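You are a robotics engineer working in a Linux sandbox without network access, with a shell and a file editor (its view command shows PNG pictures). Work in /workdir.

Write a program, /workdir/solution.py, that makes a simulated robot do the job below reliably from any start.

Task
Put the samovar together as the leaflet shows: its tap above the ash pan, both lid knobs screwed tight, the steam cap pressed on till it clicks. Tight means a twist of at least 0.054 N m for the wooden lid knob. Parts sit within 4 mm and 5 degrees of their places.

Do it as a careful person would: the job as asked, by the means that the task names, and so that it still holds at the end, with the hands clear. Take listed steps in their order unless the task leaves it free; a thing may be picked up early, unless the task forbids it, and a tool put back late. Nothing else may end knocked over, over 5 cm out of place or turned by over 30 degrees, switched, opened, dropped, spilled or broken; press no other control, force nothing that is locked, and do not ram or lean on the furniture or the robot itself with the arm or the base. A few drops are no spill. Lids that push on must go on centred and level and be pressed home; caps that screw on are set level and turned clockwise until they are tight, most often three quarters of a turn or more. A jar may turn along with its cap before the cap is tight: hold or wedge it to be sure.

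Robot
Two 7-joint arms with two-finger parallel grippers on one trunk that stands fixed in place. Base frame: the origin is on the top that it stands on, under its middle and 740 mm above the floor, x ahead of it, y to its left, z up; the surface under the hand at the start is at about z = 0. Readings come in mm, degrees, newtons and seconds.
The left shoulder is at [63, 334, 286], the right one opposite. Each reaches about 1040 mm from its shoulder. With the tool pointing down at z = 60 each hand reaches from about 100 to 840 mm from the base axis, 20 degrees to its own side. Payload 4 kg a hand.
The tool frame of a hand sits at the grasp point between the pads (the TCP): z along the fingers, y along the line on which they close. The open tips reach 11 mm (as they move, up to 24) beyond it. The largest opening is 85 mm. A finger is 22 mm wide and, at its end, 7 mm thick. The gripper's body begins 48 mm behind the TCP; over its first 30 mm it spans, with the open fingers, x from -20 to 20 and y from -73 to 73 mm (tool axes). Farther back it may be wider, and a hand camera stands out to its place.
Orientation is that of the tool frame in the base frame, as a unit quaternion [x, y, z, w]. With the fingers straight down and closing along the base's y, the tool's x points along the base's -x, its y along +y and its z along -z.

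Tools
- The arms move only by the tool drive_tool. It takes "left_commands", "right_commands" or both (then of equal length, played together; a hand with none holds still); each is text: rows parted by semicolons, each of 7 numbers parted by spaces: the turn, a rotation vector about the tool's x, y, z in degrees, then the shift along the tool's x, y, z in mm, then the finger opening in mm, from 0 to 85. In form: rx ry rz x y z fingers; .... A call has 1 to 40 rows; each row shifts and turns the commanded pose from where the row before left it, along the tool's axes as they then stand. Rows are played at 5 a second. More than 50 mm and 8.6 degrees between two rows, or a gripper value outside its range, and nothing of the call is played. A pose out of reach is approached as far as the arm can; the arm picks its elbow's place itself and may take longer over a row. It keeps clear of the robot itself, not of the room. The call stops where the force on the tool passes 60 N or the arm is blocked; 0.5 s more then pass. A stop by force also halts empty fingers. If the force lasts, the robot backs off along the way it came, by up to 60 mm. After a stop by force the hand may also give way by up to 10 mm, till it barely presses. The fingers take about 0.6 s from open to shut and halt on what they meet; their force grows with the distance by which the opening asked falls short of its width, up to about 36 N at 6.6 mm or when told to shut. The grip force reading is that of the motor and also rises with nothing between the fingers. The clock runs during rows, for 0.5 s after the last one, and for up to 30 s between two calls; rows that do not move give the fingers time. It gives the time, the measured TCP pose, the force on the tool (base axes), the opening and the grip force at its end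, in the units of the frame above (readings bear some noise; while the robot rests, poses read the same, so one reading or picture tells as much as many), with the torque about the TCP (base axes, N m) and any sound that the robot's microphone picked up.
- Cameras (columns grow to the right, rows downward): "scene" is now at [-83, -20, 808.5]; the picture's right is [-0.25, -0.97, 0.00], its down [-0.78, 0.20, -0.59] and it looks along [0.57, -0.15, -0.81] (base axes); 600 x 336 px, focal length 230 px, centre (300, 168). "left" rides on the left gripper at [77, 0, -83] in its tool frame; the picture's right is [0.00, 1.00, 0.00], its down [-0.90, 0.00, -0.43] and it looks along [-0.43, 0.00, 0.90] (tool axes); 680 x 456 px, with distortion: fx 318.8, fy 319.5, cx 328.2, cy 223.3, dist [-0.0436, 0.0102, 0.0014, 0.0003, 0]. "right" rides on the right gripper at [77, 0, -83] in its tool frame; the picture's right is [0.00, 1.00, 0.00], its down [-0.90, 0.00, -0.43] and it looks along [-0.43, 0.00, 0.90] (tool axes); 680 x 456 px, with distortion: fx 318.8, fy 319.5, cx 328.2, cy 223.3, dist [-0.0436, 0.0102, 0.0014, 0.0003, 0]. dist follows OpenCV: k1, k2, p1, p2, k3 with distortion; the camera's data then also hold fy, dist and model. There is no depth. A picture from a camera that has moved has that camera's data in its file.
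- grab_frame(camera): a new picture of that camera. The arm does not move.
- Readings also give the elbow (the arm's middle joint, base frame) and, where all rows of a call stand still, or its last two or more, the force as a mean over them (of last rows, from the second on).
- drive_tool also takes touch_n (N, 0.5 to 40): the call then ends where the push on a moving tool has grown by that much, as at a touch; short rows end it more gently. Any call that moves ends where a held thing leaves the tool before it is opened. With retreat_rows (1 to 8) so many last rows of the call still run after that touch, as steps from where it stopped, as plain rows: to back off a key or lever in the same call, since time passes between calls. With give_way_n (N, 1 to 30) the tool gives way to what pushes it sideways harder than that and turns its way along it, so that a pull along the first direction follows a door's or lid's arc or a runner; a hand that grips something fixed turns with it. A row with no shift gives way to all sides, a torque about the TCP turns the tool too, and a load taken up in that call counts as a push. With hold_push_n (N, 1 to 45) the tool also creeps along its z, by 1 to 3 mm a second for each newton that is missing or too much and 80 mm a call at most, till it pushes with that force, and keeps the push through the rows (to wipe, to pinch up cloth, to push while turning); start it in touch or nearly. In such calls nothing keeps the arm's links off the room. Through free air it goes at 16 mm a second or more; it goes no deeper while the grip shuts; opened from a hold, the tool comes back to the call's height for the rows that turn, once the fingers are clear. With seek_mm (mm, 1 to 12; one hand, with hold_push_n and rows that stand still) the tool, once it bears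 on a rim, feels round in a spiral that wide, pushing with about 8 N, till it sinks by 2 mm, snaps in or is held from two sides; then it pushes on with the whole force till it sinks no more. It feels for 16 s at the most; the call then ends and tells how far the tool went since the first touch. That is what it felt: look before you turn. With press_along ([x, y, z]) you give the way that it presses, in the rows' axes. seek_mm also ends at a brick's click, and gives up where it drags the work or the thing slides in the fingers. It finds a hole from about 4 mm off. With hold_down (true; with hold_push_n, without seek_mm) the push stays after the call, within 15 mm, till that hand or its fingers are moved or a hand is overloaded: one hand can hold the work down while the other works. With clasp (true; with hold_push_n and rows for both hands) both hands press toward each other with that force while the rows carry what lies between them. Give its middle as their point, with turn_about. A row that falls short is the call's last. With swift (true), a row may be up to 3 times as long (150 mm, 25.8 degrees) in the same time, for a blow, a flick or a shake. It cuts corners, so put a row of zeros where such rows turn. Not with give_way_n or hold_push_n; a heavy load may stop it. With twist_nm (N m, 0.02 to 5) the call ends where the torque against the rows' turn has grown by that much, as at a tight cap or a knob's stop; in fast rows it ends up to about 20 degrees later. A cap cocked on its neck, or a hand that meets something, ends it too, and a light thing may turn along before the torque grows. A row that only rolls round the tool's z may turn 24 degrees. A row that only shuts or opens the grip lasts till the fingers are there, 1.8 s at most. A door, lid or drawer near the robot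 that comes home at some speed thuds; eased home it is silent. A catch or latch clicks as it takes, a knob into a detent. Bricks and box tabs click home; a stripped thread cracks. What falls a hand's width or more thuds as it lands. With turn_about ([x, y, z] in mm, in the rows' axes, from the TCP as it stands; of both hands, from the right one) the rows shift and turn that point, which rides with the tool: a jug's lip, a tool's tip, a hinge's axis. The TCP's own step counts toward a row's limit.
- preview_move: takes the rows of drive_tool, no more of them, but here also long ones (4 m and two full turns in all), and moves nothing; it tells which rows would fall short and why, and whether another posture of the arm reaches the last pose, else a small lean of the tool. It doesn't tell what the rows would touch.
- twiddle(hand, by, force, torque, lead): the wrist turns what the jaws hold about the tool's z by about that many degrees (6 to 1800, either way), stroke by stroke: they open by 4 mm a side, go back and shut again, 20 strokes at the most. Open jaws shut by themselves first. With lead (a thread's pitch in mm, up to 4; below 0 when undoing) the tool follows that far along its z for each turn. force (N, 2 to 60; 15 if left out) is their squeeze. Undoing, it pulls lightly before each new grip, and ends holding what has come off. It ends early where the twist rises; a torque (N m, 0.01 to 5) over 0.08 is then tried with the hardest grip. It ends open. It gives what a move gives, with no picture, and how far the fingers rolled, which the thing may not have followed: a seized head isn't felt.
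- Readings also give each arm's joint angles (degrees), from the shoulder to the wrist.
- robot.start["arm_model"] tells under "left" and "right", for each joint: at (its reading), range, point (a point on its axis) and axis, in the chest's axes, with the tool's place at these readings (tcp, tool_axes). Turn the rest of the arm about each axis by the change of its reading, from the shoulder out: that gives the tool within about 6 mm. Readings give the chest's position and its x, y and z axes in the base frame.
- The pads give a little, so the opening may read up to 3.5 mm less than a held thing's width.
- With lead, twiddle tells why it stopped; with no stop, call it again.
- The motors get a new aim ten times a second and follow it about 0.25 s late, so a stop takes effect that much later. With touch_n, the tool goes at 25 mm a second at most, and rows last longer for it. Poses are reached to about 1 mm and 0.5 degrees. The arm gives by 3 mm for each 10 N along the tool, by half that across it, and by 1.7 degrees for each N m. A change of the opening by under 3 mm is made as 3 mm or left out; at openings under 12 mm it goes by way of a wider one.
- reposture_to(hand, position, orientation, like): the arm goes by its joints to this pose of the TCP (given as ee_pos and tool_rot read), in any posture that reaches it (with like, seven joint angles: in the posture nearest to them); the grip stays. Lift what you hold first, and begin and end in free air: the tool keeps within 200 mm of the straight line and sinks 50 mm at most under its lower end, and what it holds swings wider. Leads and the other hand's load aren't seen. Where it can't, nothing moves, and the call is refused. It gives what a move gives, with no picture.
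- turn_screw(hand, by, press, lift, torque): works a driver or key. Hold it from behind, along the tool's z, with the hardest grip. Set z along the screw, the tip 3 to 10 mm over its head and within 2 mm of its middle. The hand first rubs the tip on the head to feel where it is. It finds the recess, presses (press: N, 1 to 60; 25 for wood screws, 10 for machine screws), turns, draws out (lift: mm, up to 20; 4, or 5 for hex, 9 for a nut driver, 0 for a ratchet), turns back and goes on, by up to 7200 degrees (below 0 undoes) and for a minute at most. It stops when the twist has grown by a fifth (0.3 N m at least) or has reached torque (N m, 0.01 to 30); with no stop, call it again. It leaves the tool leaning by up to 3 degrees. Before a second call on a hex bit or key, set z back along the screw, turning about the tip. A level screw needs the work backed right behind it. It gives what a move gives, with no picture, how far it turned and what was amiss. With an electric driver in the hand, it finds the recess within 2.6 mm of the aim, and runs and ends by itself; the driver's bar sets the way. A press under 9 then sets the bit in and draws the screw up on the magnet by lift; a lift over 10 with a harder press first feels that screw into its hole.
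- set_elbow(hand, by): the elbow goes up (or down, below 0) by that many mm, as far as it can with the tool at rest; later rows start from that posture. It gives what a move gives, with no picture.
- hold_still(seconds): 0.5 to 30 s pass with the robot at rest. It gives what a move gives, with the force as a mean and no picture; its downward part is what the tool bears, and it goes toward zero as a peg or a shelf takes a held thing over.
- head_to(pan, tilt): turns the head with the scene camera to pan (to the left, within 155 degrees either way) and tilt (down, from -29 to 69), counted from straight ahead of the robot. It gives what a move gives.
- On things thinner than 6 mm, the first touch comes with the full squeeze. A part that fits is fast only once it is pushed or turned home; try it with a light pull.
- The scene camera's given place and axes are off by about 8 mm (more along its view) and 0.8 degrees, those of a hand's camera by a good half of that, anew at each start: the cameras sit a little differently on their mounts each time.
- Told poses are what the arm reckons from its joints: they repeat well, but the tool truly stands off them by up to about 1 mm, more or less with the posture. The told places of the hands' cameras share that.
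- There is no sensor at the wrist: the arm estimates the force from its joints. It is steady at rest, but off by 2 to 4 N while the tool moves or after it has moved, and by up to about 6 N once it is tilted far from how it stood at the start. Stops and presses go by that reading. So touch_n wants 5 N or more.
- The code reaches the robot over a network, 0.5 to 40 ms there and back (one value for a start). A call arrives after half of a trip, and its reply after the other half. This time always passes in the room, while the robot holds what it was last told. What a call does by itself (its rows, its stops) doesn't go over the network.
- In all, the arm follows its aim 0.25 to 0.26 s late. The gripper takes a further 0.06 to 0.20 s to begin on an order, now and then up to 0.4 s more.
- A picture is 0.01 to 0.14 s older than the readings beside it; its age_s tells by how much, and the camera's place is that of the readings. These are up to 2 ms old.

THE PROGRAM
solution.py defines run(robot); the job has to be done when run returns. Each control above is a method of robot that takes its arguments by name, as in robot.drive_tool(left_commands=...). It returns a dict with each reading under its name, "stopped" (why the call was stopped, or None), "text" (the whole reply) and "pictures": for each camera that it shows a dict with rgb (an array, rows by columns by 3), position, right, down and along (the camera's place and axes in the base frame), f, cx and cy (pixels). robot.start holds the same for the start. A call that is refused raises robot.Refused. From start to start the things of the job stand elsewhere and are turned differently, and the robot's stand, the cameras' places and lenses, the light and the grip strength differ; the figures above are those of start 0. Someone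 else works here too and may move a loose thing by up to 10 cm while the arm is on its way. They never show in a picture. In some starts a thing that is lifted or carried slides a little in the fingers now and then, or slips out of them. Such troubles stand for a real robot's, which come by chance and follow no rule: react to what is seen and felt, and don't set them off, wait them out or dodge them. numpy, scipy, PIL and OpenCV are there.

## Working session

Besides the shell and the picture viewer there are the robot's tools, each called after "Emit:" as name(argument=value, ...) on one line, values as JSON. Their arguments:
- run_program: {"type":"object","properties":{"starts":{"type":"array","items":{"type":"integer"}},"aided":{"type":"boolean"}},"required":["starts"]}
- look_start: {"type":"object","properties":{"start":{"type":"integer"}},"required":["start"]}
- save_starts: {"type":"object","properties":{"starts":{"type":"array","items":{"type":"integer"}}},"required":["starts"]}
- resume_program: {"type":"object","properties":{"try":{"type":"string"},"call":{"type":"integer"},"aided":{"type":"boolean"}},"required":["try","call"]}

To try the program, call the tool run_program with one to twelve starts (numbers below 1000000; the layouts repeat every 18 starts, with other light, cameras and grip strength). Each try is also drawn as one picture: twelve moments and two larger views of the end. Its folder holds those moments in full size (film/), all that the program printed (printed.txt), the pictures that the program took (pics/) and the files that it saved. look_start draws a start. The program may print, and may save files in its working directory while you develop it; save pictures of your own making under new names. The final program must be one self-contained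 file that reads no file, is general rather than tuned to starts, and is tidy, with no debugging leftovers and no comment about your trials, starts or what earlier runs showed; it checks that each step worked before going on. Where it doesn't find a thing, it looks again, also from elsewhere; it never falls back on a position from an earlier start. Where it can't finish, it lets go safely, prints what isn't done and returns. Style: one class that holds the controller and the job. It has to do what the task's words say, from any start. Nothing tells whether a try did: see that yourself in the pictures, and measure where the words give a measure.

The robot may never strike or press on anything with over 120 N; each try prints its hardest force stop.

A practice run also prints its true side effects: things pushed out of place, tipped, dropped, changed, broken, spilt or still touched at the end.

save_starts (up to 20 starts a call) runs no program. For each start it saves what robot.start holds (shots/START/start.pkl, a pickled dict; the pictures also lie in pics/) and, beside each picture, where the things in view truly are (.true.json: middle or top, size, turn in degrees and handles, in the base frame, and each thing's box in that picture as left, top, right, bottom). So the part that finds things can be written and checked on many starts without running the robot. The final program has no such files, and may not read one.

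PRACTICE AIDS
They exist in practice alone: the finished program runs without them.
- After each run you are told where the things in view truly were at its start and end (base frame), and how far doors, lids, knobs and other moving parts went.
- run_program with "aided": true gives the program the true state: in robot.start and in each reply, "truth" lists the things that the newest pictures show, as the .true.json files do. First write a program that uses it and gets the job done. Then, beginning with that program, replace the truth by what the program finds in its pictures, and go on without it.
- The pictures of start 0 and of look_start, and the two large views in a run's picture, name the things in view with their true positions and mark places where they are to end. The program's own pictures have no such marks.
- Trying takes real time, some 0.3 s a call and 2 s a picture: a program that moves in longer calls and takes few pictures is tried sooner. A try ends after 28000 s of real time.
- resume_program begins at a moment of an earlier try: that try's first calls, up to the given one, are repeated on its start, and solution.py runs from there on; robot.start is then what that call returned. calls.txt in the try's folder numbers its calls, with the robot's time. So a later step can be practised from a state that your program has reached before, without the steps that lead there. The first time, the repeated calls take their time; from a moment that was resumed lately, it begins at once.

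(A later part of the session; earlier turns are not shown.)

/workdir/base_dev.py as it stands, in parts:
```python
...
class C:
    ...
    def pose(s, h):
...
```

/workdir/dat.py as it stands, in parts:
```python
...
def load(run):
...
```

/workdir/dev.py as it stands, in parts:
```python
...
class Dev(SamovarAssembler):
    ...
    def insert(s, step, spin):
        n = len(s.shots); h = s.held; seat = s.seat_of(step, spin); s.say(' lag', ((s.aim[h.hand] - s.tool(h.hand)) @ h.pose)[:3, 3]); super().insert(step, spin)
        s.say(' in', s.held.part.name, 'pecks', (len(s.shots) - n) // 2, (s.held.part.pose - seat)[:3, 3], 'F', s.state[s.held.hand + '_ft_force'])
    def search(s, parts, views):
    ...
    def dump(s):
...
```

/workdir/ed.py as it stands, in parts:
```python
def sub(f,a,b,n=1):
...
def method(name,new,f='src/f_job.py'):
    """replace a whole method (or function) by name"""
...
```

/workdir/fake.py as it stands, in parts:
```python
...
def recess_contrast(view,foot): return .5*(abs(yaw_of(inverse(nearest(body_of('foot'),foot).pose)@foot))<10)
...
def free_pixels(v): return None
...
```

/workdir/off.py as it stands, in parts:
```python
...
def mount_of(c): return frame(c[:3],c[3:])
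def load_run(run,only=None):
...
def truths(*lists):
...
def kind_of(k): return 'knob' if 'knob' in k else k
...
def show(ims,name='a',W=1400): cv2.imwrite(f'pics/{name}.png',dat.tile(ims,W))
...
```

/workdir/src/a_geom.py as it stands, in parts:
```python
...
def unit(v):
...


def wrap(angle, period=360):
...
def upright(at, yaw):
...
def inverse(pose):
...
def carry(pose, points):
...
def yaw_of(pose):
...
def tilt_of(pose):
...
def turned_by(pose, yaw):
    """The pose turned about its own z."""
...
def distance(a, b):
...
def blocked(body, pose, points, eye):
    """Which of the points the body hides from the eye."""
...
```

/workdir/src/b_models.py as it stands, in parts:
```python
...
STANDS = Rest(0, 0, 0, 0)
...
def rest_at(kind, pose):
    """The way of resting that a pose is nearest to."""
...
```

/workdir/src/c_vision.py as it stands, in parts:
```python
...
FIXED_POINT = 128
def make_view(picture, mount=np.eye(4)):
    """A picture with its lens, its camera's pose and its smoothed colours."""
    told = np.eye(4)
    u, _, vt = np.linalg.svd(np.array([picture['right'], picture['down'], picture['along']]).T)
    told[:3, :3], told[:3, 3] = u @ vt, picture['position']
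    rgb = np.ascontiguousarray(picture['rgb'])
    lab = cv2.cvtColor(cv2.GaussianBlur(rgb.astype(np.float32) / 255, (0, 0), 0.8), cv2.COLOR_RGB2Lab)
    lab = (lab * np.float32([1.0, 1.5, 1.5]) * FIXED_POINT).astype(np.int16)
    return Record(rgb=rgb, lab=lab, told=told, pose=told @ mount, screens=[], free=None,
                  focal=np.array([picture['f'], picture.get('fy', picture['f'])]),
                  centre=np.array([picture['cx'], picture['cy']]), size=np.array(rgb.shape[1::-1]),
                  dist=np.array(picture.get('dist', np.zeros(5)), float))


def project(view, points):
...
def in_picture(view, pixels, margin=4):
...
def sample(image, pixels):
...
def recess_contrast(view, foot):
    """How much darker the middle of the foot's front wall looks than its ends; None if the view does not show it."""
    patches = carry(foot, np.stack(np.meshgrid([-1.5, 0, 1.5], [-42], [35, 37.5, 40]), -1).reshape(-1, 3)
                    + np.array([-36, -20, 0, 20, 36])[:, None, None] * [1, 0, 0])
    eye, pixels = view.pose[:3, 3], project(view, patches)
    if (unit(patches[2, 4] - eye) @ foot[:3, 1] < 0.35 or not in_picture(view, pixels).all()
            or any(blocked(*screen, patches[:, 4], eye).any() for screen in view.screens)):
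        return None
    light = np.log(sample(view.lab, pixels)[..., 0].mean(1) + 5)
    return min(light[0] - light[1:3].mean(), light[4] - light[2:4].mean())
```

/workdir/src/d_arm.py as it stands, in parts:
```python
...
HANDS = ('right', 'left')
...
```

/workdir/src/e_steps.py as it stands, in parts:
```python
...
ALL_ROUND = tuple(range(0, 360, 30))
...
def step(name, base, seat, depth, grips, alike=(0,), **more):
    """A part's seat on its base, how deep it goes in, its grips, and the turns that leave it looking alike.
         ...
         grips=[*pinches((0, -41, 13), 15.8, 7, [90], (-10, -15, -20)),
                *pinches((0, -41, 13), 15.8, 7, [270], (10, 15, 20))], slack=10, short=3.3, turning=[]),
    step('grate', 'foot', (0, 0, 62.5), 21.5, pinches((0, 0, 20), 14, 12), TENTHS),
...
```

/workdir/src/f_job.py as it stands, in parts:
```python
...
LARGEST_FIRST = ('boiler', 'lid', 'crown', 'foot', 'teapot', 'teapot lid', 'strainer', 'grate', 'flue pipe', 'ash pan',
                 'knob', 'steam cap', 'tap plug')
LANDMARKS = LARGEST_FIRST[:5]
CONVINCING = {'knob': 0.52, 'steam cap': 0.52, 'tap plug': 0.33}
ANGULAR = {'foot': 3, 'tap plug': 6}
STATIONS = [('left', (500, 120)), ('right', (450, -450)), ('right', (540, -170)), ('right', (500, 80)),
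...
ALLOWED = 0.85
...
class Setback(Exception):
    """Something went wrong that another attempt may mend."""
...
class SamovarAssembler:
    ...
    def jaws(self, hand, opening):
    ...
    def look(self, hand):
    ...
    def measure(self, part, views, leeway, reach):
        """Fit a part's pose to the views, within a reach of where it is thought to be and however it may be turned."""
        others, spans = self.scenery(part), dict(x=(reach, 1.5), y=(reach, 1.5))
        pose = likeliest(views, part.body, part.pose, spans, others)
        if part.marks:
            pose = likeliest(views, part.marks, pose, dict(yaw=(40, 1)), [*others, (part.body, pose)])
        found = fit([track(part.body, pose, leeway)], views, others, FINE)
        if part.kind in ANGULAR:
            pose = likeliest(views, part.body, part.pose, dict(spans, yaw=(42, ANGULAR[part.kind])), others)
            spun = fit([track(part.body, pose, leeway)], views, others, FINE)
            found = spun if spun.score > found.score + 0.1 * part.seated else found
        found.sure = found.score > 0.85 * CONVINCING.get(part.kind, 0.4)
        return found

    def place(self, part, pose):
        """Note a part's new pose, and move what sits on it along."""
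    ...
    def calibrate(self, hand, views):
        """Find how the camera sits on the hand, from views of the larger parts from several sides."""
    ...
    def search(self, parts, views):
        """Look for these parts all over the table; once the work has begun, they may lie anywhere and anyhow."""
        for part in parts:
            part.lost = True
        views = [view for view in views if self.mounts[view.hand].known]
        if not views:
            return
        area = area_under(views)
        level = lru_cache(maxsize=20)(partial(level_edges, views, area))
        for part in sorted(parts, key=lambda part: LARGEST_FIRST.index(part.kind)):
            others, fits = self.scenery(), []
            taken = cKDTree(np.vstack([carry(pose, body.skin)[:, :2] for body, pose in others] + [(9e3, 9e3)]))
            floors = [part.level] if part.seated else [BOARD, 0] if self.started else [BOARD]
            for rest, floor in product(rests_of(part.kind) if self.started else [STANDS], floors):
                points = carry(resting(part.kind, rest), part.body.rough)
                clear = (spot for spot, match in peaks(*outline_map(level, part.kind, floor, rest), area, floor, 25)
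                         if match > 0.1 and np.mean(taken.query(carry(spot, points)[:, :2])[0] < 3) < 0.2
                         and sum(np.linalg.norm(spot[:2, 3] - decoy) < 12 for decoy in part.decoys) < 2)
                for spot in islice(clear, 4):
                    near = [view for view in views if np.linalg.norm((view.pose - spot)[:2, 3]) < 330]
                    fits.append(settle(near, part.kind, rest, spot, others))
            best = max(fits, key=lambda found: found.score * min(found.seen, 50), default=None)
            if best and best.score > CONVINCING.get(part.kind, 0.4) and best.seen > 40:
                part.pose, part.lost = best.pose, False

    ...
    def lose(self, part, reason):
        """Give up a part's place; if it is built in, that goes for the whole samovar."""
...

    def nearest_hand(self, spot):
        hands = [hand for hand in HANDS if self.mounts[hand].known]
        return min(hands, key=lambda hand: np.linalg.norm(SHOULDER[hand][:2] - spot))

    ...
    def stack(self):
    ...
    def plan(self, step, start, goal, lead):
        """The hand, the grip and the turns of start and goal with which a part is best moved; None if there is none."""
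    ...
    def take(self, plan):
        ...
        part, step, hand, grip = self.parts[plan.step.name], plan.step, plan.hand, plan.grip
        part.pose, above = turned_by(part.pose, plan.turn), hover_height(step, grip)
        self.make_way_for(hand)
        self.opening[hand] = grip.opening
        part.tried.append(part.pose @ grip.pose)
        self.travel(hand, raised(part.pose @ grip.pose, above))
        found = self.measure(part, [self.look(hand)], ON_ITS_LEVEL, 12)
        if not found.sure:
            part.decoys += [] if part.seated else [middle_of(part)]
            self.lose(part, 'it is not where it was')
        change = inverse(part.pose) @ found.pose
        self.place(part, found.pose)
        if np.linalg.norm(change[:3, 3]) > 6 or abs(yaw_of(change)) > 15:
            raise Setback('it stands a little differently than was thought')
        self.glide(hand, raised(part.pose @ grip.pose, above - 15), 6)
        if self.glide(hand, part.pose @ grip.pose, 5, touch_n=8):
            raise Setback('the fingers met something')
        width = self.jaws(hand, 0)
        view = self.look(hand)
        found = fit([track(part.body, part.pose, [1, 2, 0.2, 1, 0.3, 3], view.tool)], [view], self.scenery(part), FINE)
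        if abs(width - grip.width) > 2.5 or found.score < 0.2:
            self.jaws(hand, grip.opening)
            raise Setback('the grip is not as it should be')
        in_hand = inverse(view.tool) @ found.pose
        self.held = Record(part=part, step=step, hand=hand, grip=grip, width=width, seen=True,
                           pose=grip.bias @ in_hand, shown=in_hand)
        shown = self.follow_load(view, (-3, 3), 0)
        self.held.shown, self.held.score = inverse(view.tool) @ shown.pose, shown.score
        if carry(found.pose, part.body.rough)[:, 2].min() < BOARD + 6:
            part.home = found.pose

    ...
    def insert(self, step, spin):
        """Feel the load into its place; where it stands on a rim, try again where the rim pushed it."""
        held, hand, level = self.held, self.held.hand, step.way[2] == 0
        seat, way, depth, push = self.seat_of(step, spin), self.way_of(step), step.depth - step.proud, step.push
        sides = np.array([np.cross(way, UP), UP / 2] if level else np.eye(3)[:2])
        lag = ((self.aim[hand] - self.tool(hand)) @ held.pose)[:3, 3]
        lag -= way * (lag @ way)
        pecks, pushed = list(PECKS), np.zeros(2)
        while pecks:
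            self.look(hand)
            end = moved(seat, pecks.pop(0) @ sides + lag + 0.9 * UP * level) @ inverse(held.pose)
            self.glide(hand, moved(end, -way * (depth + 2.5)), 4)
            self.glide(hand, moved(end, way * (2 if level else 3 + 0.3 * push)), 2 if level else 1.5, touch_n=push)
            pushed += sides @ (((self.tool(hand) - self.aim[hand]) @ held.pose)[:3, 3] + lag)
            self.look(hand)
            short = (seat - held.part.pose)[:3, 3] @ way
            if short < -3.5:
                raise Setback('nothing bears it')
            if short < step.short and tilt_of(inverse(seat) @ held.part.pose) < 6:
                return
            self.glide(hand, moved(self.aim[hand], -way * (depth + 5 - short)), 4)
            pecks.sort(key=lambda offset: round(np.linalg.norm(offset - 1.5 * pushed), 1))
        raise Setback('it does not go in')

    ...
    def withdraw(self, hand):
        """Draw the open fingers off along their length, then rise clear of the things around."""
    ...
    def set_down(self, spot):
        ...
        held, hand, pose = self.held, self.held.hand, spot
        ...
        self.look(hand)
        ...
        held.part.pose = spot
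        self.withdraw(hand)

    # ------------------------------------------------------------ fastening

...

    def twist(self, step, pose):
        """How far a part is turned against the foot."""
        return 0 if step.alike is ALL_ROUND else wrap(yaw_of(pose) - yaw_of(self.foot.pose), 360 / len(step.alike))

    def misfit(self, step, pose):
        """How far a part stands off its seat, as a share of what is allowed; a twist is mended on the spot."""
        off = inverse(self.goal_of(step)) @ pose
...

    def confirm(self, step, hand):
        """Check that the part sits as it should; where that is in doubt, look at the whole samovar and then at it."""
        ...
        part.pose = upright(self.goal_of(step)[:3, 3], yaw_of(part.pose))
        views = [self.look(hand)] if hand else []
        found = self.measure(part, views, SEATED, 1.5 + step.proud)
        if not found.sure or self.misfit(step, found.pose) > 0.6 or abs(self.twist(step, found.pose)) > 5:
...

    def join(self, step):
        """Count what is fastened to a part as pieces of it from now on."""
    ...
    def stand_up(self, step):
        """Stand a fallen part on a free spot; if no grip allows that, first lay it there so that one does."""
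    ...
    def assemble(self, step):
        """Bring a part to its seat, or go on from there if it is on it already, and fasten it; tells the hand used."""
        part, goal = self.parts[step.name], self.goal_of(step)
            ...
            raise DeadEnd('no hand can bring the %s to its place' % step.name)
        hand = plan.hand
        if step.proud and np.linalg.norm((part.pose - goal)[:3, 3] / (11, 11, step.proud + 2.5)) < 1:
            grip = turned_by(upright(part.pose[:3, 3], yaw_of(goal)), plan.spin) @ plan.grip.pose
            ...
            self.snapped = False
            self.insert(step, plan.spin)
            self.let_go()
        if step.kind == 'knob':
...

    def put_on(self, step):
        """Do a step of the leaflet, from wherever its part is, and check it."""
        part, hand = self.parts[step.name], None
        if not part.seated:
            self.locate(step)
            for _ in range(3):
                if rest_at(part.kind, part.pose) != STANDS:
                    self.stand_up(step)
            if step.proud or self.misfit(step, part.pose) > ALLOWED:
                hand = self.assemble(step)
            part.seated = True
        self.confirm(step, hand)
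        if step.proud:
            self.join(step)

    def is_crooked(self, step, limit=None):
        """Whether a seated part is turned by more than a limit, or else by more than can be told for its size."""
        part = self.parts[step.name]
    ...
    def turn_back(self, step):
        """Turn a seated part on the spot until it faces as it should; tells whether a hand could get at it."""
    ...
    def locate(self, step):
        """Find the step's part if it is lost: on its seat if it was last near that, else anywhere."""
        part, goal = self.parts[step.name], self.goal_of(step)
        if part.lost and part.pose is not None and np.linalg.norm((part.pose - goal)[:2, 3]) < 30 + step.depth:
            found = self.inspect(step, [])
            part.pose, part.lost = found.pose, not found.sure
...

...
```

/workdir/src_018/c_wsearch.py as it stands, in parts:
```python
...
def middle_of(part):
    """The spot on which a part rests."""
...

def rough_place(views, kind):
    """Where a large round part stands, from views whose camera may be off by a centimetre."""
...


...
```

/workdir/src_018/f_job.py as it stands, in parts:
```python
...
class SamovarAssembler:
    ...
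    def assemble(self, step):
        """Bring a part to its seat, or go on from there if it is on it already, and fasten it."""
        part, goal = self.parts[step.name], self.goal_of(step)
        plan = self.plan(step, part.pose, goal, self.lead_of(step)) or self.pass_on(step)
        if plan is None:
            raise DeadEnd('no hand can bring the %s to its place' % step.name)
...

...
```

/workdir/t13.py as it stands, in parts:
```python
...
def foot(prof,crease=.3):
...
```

```bash
cd /workdir; cat > /tmp/e4.py <<'EOF'
import sys; sys.path.insert(0,'/workdir')
from ed import *
sub('V','''    """A picture with its lens, its camera's pose and its smoothed colours."""''','''    """A picture with its lens, its camera's pose and its smoothed colours, with more contrast in the dark."""''')
sub('V','''    lab = (lab * np.float32([1.0, 1.5, 1.5]) * FIXED_POINT).astype(np.int16)
''','''    dark = np.exp(-lab[..., :1] / 20)
    lab = (np.dstack([lab[..., :1] + 30 * (1 - dark), lab[..., 1:] * (1.5 + 2.25 * dark)]) * FIXED_POINT).astype(np.int16)
''')
sub('V','''    lab = (np.dstack([lab[..., :1] + 30 * (1 - dark), lab[..., 1:] * (1.5 + 2.25 * dark)]) * FIXED_POINT).astype(np.int16)
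    return Record(rgb=rgb, lab=lab, told=told, pose=told @ mount, screens=[], free=None,
''','''    lab = np.dstack([lab[..., :1] + 30 * (1 - dark), lab[..., 1:] * (1.5 + 2.25 * dark)]) * FIXED_POINT
    return Record(rgb=rgb, lab=lab.astype(np.int16), told=told, pose=told @ mount, screens=[], free=None,
''')
sub('V',"    light = np.log(sample(view.lab, pixels)[..., 0].mean(1) + 5)\n","    light = np.log(sample(view.rgb, pixels).mean((1, 2)) * FIXED_POINT + 12)\n")
sub('S',"slack=10, short=3.3, turning=[]),","slack=10, short=3.3),")
method('twist','''    def twist(self, step, pose):
        """How far a part is turned against the foot, as far as it can be turned and that shows."""
        if step.alike is ALL_ROUND or step.way[2] == 0:
            return 0
        return wrap(yaw_of(pose) - yaw_of(self.foot.pose), 360 / len(step.alike))
''')
sub('J',"""            part.decoys += [] if part.seated else [middle_of(part)]
            self.lose(part, 'it is not where it was')""","""            self.miss(part)""")
sub('J',"""            self.jaws(hand, grip.opening)
            raise Setback('the grip is not as it should be')""","""            self.jaws(hand, grip.opening)
            if width < grip.width - 5:
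                self.miss(part)
            raise Setback('the grip is not as it should be')""")
sub('J','''    def nearest_hand(self, spot):''','''    def miss(self, part):
        """Lose a part that is not at its place, and distrust what looks like it there."""
        if not part.seated:
            part.decoys.append(middle_of(part))
        self.lose(part, 'it is not where it was')

    def nearest_hand(self, spot):''')
sub('J',"and sum(np.linalg.norm(spot[:2, 3] - decoy) < 12 for decoy in part.decoys) < 2)","and misses_at(part, spot) < 2)")
sub('W','''def rough_place(''','''def misses_at(part, pose):
    """How often the part was vainly sought at a place."""
    return sum(np.linalg.norm(pose[:2, 3] - decoy) < 12 for decoy in part.decoys)


def rough_place(''')
sub('J',"""        if part.lost and part.pose is not None and np.linalg.norm((part.pose - goal)[:2, 3]) < 30 + step.depth:
            found""","""        near = part.pose is not None and np.linalg.norm((part.pose - goal)[:2, 3]) < 30 + step.depth
        if part.lost and near and not misses_at(part, goal):
            part.pose = upright(goal[:3, 3], yaw_of(part.pose))
            found""")
sub('J','''        """Feel the load into its place; where it stands on a rim, try again where the rim pushed it."""''',
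'''        """Feel the load into its place and tell how much way is left; on a rim, try again where the rim pushed it."""''')
sub('J',"""tilt_of(inverse(seat) @ held.part.pose) < 6:
                return
""","""tilt_of(inverse(seat) @ held.part.pose) < 6:
                return short
""")
sub('J','''and fasten it; tells the hand used."""''','''and fasten it.

        Gives a view of it afterwards, unless it had to drop the last of its way.
        """''')
sub('J',"        hand = plan.hand\n        if step.proud and np","        hand, short = plan.hand, 0\n        if step.proud and np")
sub('J',"            self.insert(step, plan.spin)\n","            short = self.insert(step, plan.spin)\n")
sub('J',"        self.withdraw(hand)\n        return hand\n","        self.withdraw(hand)\n        return [self.look(hand)] if short < 3.3 else []\n")
sub('J',"    def confirm(self, step, hand):","    def confirm(self, step, views):")
sub('J',"        views = [self.look(hand)] if hand else []\n","")
method('put_on','''    def put_on(self, step):
        """Do a step of the leaflet, from wherever its part is, and check it; one that fell into place is only felt."""
        part, views = self.parts[step.name], []
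        if not part.seated:
            self.locate(step)
            for _ in range(3):
                if rest_at(part.kind, part.pose) != STANDS:
                    self.stand_up(step)
            if step.proud or self.misfit(step, part.pose) > ALLOWED:
                views = self.assemble(step)
            else:
                self.turn_back(step)
            part.seated = True
        self.confirm(step, views)
        if step.proud:
            self.join(step)
''')
sub('D',"super().insert(step, spin)\n","r = super().insert(step, spin)\n")
sub('D',"'F', s.state[s.held.hand + '_ft_force'])","'F', s.state[s.held.hand + '_ft_force']); return r")
EOF
python /tmp/e4.py; awk 'length>120{print FILENAME": "FNR}' src/*.py
cat > t24.py <<'EOF'
"""survey scores: python t24.py RUN..."""
from off import *
import off,sys
class R: start=pickle.load(open('shots/0/start.pkl','rb'))
REC=[]; _settle=off.settle
def settle(views,kind,rest,spot,others):
    f=_settle(views,kind,rest,spot,others); REC.append((kind,f)); return f
off.settle=settle
for run in sys.argv[1:]:
    sh=pickle.load(open(f'runs/{run}/shots.pkl','rb')); n=[int(l.split()[2]) for l in open(f'runs/{run}/lines.txt').read().split(' mounts')[0].split('\n') if ' search' in l][-1]; n=min(n,24)
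    T=truths(*[s['truth'] for s in sh[:n]]); d=SamovarAssembler(R); V=list(load_run(run,[s['n'] for s in sh[:n]]).values())
    for v in V: v.pose=v.told; v.free=free_pixels(v)
    for kinds in (LANDMARKS,LARGEST_FIRST):
        for h in HANDS: d.calibrate(h,V)
        REC.clear(); d.search([p for p in d.parts.values() if p.kind in kinds],V)
    res={}
    for kind,f in REC:
        true=any(kind_of(k)==kind and distance(P,f.pose)<4 for k,P in T.items())
        if f.seen>40: res[kind,true]=max(res.get((kind,true),0),f.score)
    bad=[p.name for p in d.parts.values() if p.lost or min(distance(P,p.pose) for k,P in T.items() if kind_of(k)==p.kind)>3.5]
    con=[] if d.foot.lost else [np.median([c for v in V if (c:=recess_contrast(v,turned_by(T['foot'],a))) is not None] or [np.nan]) for a in (0,90,180,270)]
    pickle.dump(res,open(f'/tmp/sv_{run}.pkl','wb')); print(run,n,bad,np.round(con,2),flush=True)
EOF
ls -d runs/016* runs/018* | cut -d/ -f2 > /tmp/l; (python t24.py $(sed -n '1~2p' /tmp/l) > /tmp/o1 2>&1 &  python t24.py $(sed -n '2~2p' /tmp/l) > /tmp/o2 2>&1; wait; cat /tmp/o1 /tmp/o2); python - <<'EOF'
import glob,pickle,collections
D=collections.defaultdict(list)
for f in glob.glob('/tmp/sv_*.pkl'):
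    for k,v in pickle.load(open(f,'rb')).items(): D[k].append(v)
for k in sorted({k for k,t in D}): print('%-11s true'%k,len(D[k,True]),['%.2f'%x for x in sorted(D[k,True])[:3]],'false',['%.2f'%x for x in sorted(D[k,False])[::-1][:3]])
EOF
```

```text
016_start120 16 [] [  nan -0.1    nan -0.03]
016_start122 16 [] [  nan -0.1    nan -0.04]
016_start124 16 [] [  nan -0.02  0.04 -0.01]
016_start126 16 [] [  nan -0.03  0.01  0.01]
016_start128 16 [] [  nan -0.01   nan  0.01]
016_start130 16 [] [  nan  0.01   nan -0.04]
018_start132 16 [] [  nan  0.     nan -0.23]
018_start134 16 [] [  nan -0.02   nan  0.  ]
018_start136 16 [] [  nan -0.06   nan -0.08]
018_start138 16 [] [  nan -0.09   nan -0.08]
018_start140 16 [] [  nan -0.08   nan -0.22]
018_start142 16 [] [  nan -0.01 -0.05 -0.01]
016_start121 16 [] [  nan  0.     nan -0.03]
016_start123 16 [] [  nan -0.06   nan -0.04]
016_start125 16 [] [  nan -0.02 -0.09 -0.06]
016_start127 16 [] [  nan -0.01   nan -0.07]
016_start129 16 [] [  nan -0.09   nan   nan]
016_start131 24 [] [ 0.34 -0.07   nan -0.01]
018_start133 16 [] [  nan -0.08   nan  0.04]
018_start135 16 [] [  nan -0.11   nan -0.01]
018_start137 16 [] [  nan -0.07   nan -0.05]
018_start139 16 [] [  nan -0.01   nan -0.01]
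018_start141 16 [] [  nan -0.07   nan -0.08]
018_start149 24 [] [ 0.34 -0.04   nan -0.01]
ash pan     true 24 ['0.57', '0.60', '0.66'] false ['0.51', '0.51', '0.49']
boiler      true 24 ['0.64', '0.69', '0.69'] false ['0.21', '0.21', '0.21']
crown       true 24 ['0.64', '0.65', '0.65'] false ['0.34', '0.34', '0.34']
flue pipe   true 24 ['0.54', '0.59', '0.60'] false ['0.30', '0.28', '0.28']
foot        true 24 ['0.60', '0.63', '0.64'] false ['0.33', '0.33', '0.32']
grate       true 24 ['0.51', '0.61', '0.62'] false ['0.25', '0.22', '0.19']
knob        true 24 ['0.77', '0.77', '0.78'] false ['0.54', '0.46', '0.46']
lid         true 24 ['0.68', '0.69', '0.69'] false ['0.28', '0.28', '0.27']
steam cap   true 24 ['0.70', '0.75', '0.77'] false ['0.53', '0.53', '0.51']
strainer    true 24 ['0.47', '0.49', '0.59'] false ['0.42', '0.41', '0.40']
tap plug    true 24 ['0.43', '0.53', '0.53'] false ['0.36', '0.33', '0.32']
teapot      true 24 ['0.71', '0.73', '0.73'] false ['0.27', '0.27', '0.26']
teapot lid  true 24 ['0.86', '0.87', '0.87'] false ['0.46', '0.44', '0.43']
```

```bash
cd /workdir; python - <<'EOF'
from ed import *
sub('J',"CONVINCING = {'knob': 0.52, 'steam cap': 0.52, 'tap plug': 0.33}\n","CONVINCING = {**dict.fromkeys(LARGEST_FIRST, 0.44), 'lid': 0.5, 'ash pan': 0.52, 'teapot lid': 0.57, 'knob': 0.57,\n              'steam cap': 0.56, 'tap plug': 0.38}\n")
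sub('J',"0.85 * CONVINCING.get(part.kind, 0.4)","0.8 * CONVINCING[part.kind]",0)
sub('J',"CONVINCING.get(part.kind, 0.4)","CONVINCING[part.kind]")
EOF
cat t16.py; cat > tmp1.py <<'EOF'
from off import *
for run in sorted(glob.glob('runs/01[68]*')):
    run=run[5:]; ns=[int(l.split()[0]) for l in open(f'runs/{run}/lines.txt') if ' find_front' in l]
    for n,v in load_run(run,ns).items():
        T=truths(v.s['truth'])['foot']; print(run[9:],[ '%.2f'%c for a in (0,90,180,270) if (c:=recess_contrast(v,turned_by(T,a))) is not None],end=' ')
EOF
python tmp1.py
```

```text
"""offline search for fallen parts in the 017 runs"""
from off import *
import sys
ims=[]
for st in sys.argv[1:]:
    run=f'017_start{st}'; sh=pickle.load(open(f'runs/{run}/shots.pkl','rb')); V=list(load_run(run,[s['n'] for s in sh[-12:]]).values())
    for v in V: v.free=free_pixels(v)
    seen={}
    for x in sh[-12:]:
        for t in x['truth']:
            if t['name'] in TRUE and t['centre'][2]>-5: seen[(t['name'],tuple(round(c/15) for c in t['centre']))]=t
    area=area_under(V); level=lru_cache(maxsize=20)(partial(level_edges,V,area))
    others=[(body_of(TRUE[t['name']]),true_pose(t)) for t in seen.values() if t['tilt']<3 and TRUE[t['name']]!='leaflet']
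    taken=cKDTree(np.vstack([carry(pose, body.skin)[:, :2] for body, pose in others]))
    for kind in FALLEN:
        ts=[t for t in seen.values() if TRUE[t['name']]==kind and t['tilt']>3]
        if not ts: continue
        t0=time.time(); body=body_of(kind); fits=[]
        for rest,floor in product([STANDS]+FALLEN[kind],(BOARD,0)):
            R=resting(kind,rest)
            clear=((p,m) for p,m in peaks(*outline_map(level,kind,floor,rest),area,floor,25) if m>.1 and np.mean(taken.query(carry(p@R,body.rough)[:,:2])[0]<3)<.2)
            for rank,(p,m) in enumerate(islice(clear,4)):
                near=[v for v in V if np.linalg.norm((v.pose-p)[:2,3])<330]
                f=fit([track(body,p@R,[5,5,.3,0,0,10],p)],near,others,(3,2,1.5,1,1)); c=carry(f.pose,body.skin).mean(0)
                fits.append((f.score*min(f.seen,50)/50,m,rank,rest,floor,c,f,near))
        fits.sort(key=lambda f:-f[0]); places=[]
        for f in fits:
            if all(np.linalg.norm((f[5]-g[5])[:2])>18 for g in places): places.append(f)
        print(st,kind,'%.0fs'%(time.time()-t0),[([round(c) for c in t['centre']],t['tilt'],'d%d'%min(np.linalg.norm(v.pose[:2,3]-t['centre'][:2]) for v in V)) for t in ts])
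        for f in places[:len(ts)+2]:
            e=min(np.linalg.norm(f[5][:2]-t['centre'][:2]) for t in ts)
            print('    %s %.2f map %.2f #%d'%('OK ' if e<12 else '   ',f[0],f[1],f[2]),f[3],f[4],f[5].round(),'seen %d'%f[6].seen)
            if e<12:
                v=min(f[7],key=lambda v:-len(shown_edges(v,body,f[6].pose,others)[0])); ims.append(overlay(v,[(body,f[6].pose)],0,170,8))
show(ims)
120 ['0.26'] 121 ['0.43'] 122 ['0.36'] 123 ['0.46'] 124 ['0.58'] 125 ['0.27'] 126 ['0.07'] 126 ['0.09'] 126 ['-0.01'] 126 ['0.07'] 127 ['0.25'] 128 ['0.47'] 129 ['0.54'] 130 ['0.48'] 131 ['0.47'] 132 ['0.33'] 133 ['0.38'] 134 ['0.42'] 135 ['0.27'] 136 ['0.35'] 137 ['0.30'] 138 ['0.40'] 139 ['0.50'] 140 ['0.22'] 141 ['0.49'] 142 ['0.60'] 149 ['0.49'] 149 ['0.58'] 
```

```bash
cd /workdir; cat > tmp1.py <<'EOF'
from off import *
ims=[]
for run in ('016_start126','018_start140','016_start127','016_start120','018_start135','018_start142'):
    ns=[int(l.split()[0]) for l in open(f'runs/{run}/lines.txt') if ' find_front' in l]
    for n,v in load_run(run,ns).items():
        T=truths(v.s['truth'])['foot']; a=[a for a in (0,90,180,270) if recess_contrast(v,turned_by(T,a)) is not None][0]; P=turned_by(T,a)
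        px=project(v,carry(P,[(0,-42,35)]))[0].astype(int); c=cv2.resize(v.rgb[max(px[1]-70,0):px[1]+70,px[0]-110:px[0]+110,::-1][::-1,::-1],(440,280),interpolation=cv2.INTER_CUBIC)
        cv2.putText(c,'%s side %d'%(run[9:],a),(2,14),0,.5,(0,0,255)); ims.append(c)
show(ims)
EOF
python tmp1.py
```

```text
(no output)
```

View /workdir/pics/a.png

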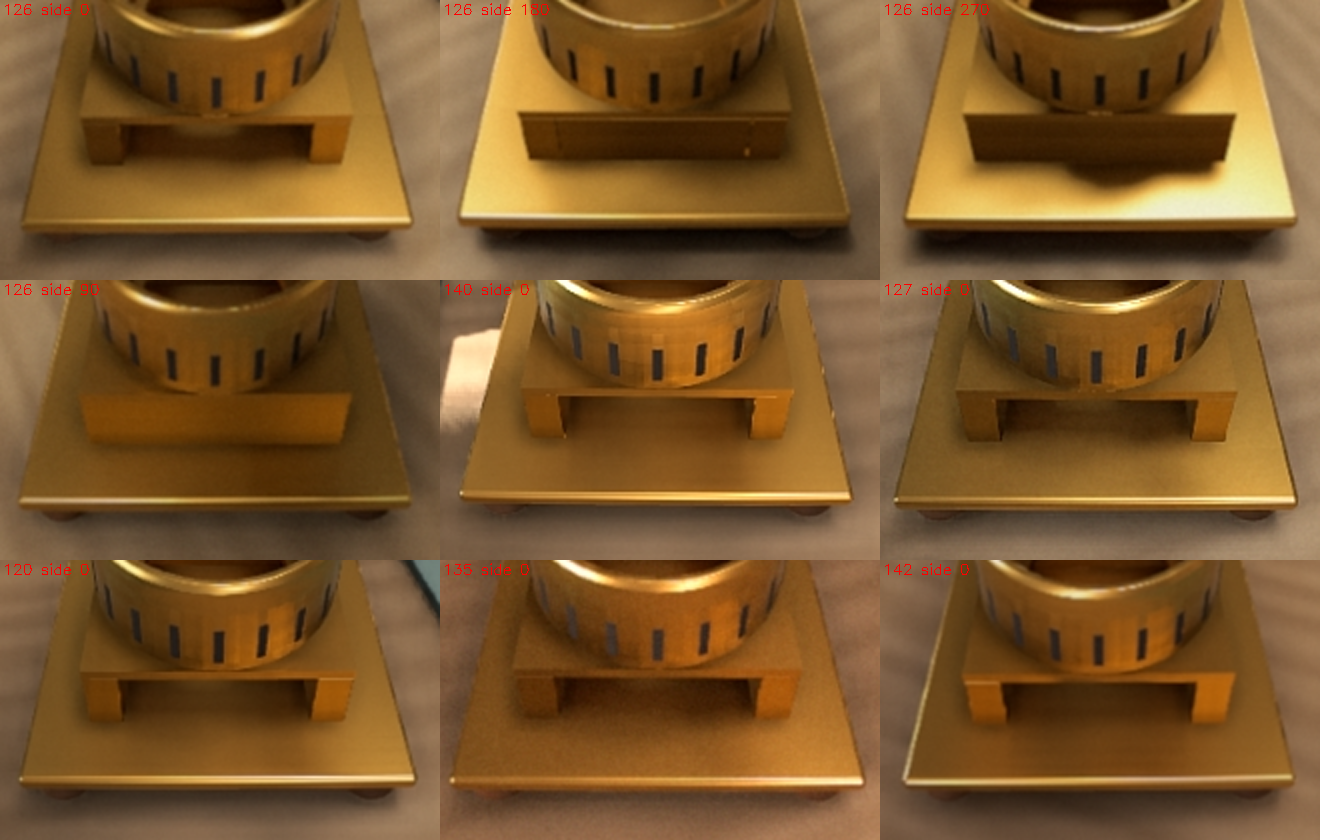

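```bash
cd /workdir; cat > tmp1.py <<'EOF'
from off import *
def rc(view, foot, xs):
    patches = carry(foot, np.stack(np.meshgrid([-.7, 0, .7], [-42], [32, 35, 38, 41]), -1).reshape(-1, 3) + np.array(xs)[:, None, None] * [1, 0, 0])
    eye, pixels = view.pose[:3, 3], project(view, patches)
    if (unit(patches[2, 4] - eye) @ foot[:3, 1] < 0.35 or not in_picture(view, pixels).all() or any(blocked(*screen, patches[:, 4], eye).any() for screen in view.screens)): return None
    light = np.log(sample(view.rgb, pixels).mean((1, 2)) * FIXED_POINT + 12)
    return min(light[0] - light[1], light[3] - light[2]), (light[0] - light[1]+ light[3] - light[2])/2
F=[];O=[]
for run in sorted(glob.glob('runs/01[68]*')):
    run=run[5:]; ns=[int(l.split()[0]) for l in open(f'runs/{run}/lines.txt') if ' find_front' in l]
    sh=pickle.load(open(f'runs/{run}/shots.pkl','rb')); M={s['hand']:s['mount'] for s in sh}
    for n,v in load_run(run,ns+[s['n'] for s in sh[:16]]).items():
        T=truths(v.s['truth']).get('foot')
        if T is None or not M[v.hand].any(): continue
        v.pose=v.told@mount_of(M[v.hand])
        for a in (0,90,180,270):
            c=rc(v,turned_by(T,a),(-34.5,-27.8,27.8,34.5))
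            if c is not None: (F if a==0 else O).append((*c,recess_contrast(v,turned_by(T,a)) or 0,n in ns))
F,O=np.array(F),np.array(O)
for name,A in (('front',F),('other',O)):
    for close in (1,0):
        B=A[A[:,3]==close]
        if len(B): print(name,close,len(B),'\n',np.percentile(B[:,:3],[0,10,50,90,100],axis=0).T)
EOF
python tmp1.py
```

```text
front 1 25 
 [[0.5  0.59 0.76 0.82 0.94]
 [0.67 0.71 0.86 0.96 1.04]
 [0.07 0.25 0.42 0.56 0.6 ]]
front 0 6 
 [[0.19 0.2  0.24 0.36 0.38]
 [0.35 0.36 0.37 0.4  0.4 ]
 [0.13 0.13 0.35 0.43 0.46]]
other 1 3 
 [[-0.   -0.    0.01  0.04  0.05]
 [ 0.02  0.02  0.02  0.09  0.1 ]
 [-0.01  0.01  0.07  0.09  0.09]]
other 0 127 
 [[-0.1  -0.04 -0.01  0.01  0.04]
 [-0.06 -0.02 -0.    0.02  0.05]
 [-0.26 -0.14 -0.04  0.03  0.15]]
```

```bash
cd /workdir; python - <<'EOF'
from ed import *
method('recess_contrast','''def recess_contrast(view, foot):
    """How much darker the foot's front looks just within the jambs than on them; None if the view does not show it."""
    patches = carry(foot, np.stack(np.meshgrid([-0.7, 0, 0.7], [-42], [32, 35, 38, 41]), -1).reshape(-1, 3)
                    + np.array([-34.5, -27.8, 27.8, 34.5])[:, None, None] * [1, 0, 0])
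    eye, pixels = view.pose[:3, 3], project(view, patches)
    if (unit(patches[2, 4] - eye) @ foot[:3, 1] < 0.35 or not in_picture(view, pixels).all()
            or any(blocked(*screen, patches[:, 4], eye).any() for screen in view.screens)):
        return None
    light = np.log(sample(view.rgb, pixels).mean((1, 2)) * FIXED_POINT + 12)
    return min(light[0] - light[1], light[3] - light[2])
''','src/c_vision.py')
EOF
(python t16.py 109 120 121 122 123 124 > /tmp/o1 2>&1 & python t16.py 125 126 127 128 129 130 > /tmp/o2 2>&1; wait; cat /tmp/o1 /tmp/o2 | awk '/^[0-9]/{printf "\n%s %s %s:", $1,$2,$3; next} {if($1=="OK") printf " OK%s",$2; else printf " f%s",$1}')
```

```text
109 tap plug: OK0.65 f0.34 f0.34
109 steam cap: OK0.81 f0.51 f0.48
109 knob 2s: OK0.82 f0.46 f0.38 f0.34
109 strainer 3s: OK0.50 f0.22 f0.21
120 knob 3s: OK0.80 f0.37 f0.21
120 strainer 4s: OK0.51 f0.25 f0.22
121 tap plug: OK0.71 f0.42 f0.34
121 flue pipe: OK0.52 f0.27 f0.23
121 steam cap: OK0.80 f0.52 f0.47
121 knob 2s: OK0.78 f0.52 f0.45
121 strainer 3s: OK0.67 f0.26 f0.24
122 tap plug: OK0.51 f0.32 f0.31
122 strainer 4s: OK0.62 f0.32 f0.28
123 knob 3s: OK0.66 f0.49 f0.42
123 strainer 4s: OK0.70 f0.32 f0.21
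124 steam cap: f0.44 f0.32 f0.31
124 knob 2s: OK0.79 f0.33 f0.33
125 flue pipe: f0.34 f0.28 f0.27
125 steam cap: OK0.76 f0.51 f0.47
125 knob 1s: OK0.72 OK0.53 f0.51 f0.41
125 strainer 3s: OK0.72 f0.20 f0.16
126 tap plug: f0.36 f0.31 f0.30
126 knob 1s: OK0.80 OK0.68 f0.43 f0.29
126 strainer 3s: OK0.72 f0.24 f0.21
127 tap plug: OK0.68 f0.35 f0.31
127 flue pipe: f0.21 f0.17 f0.17
127 steam cap: f0.69 OK0.63 f0.45
128 tap plug: OK0.59 f0.33 f0.29
128 knob 2s: OK0.76 OK0.74 f0.45 f0.26
129 tap plug: OK0.46 f0.30 f0.30
129 flue pipe: f0.31 f0.29 f0.18
130 tap plug: OK0.61 f0.37 f0.34
130 knob 2s: OK0.54 f0.53 f0.46 f0.42
130 strainer 3s: OK0.58 f0.27 f0.21
```

```bash
cd /workdir; cat > t25.py <<'EOF'
"""stack search offline: python t25.py RUN FROM TO anchor"""
from off import *
import off,sys
class R: start=pickle.load(open('shots/0/start.pkl','rb'))
run,a,b=sys.argv[1],int(sys.argv[2]),int(sys.argv[3]); V=list(load_run(run,range(a,b+1)).values()); d=SamovarAssembler(R); d.started=True
for v in V: v.free=free_pixels(v)
for m in d.mounts.values(): m.known=True
T=truths(*[v.s['truth'] for v in V]); _s=off.settle
def settle(*a):
    f=_s(*a); print('   ',a[1],f.pose[:3,3].round(),'%.2f/%d'%(f.score,f.seen)); return f
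off.settle=settle
for k in sys.argv[4:]:
    p=d.parts[k]; p.seated=True; d.search([p],V); print(len(V),k,p.lost,None if p.lost else ((p.pose-T[k])[:3,3],yaw_of(inverse(T[k])@p.pose))); p.lost=True
EOF
grep -n " search " runs/018_start138/lines.txt | tail -8 | cut -c1-120; grep " search " runs/018_start132/lines.txt | tail -8 | cut -c1-120; grep " search " runs/016_start12[2569]/lines.txt | grep -v " search 16 t[67]"| cut -c1-140 | head
```

```text
79:249 search 16 t386 missing ['foot'] []
80:258 search 16 t402 missing ['foot'] []
81:267 search 16 t418 missing ['foot'] []
82:279 search 16 t442 missing ['foot'] []
83:288 search 16 t458 missing ['foot'] []
84:300 search 16 t479 missing ['foot'] []
85:313 search 16 t502 missing ['foot'] []
86:322 search 16 t516 missing ['foot'] []
45 search 16 t72 missing [] []
45 search 16 t72 missing [] []
```

```bash
cd /workdir && ls && wc -l src/*.py && cat x6.py && cat build.py && ls runs | tail -30
```

```text
ba.py
base_dev.py
build.py
dat.py
dev.py
ed.py
el.py
fake.py
fin.py
kin0.py
l2.sh
leaf.py
lg.py
ln.sh
models_dev.py
models_init.py
mont.py
mounts.pkl
mv.py
off.py
ov.py
pics
pos.pkl
refine.py
runs
sc.py
shots
solution.py
src
src_016
src_017
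src_018
start0
t1.py
t10.py
t11.py
t12.py
t13.py
t14.py
t15.py
t16.py
t17.py
t18.py
t19.py
t2.py
t20.py
t21.py
t22.py
t23.py
t24.py
t25.py
t3.py
t4.py
t5.py
t6.py
t7.py
t8.py
t9.py
tmp1.py
v1.py
v2.py
x1.py
x2.py
x3.py
x4.py
x5.py
x6.py
x7.py
x8.py
xa.py
yw.py
  227 src/a_geom.py
  174 src/b_models.py
  202 src/c_vision.py
  160 src/c_wsearch.py
   89 src/d_arm.py
   83 src/e_steps.py
  924 src/f_job.py
 1859 total
def experiment(d): d.run()
"""build.py [experiment.py [state.pkl]] : no arguments makes the final file"""
import sys,glob,base64
s=''.join(open(f).read() for f in sorted(glob.glob('src/*.py')))
if len(sys.argv)>1:
    s+=open('dev.py').read()+'\nSTATE = %r\n'%(base64.b64encode(open(sys.argv[2],'rb').read()).decode() if len(sys.argv)>2 else '')+open(sys.argv[1]).read()
compile(s,'solution.py','exec'); open('solution.py','w').write(s); print(len(s.splitlines()),'lines')
016_start131
017_start109
017_start120
017_start121
017_start122
017_start123
017_start124
017_start125
017_start126
017_start127
017_start128
017_start129
017_start130
018_start132
018_start133
018_start134
018_start135
018_start136
018_start137
018_start138
018_start139
018_start140
018_start141
018_start142
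018_start149
019_start142
020_start142
021_start142
022_start142
023_start142
```

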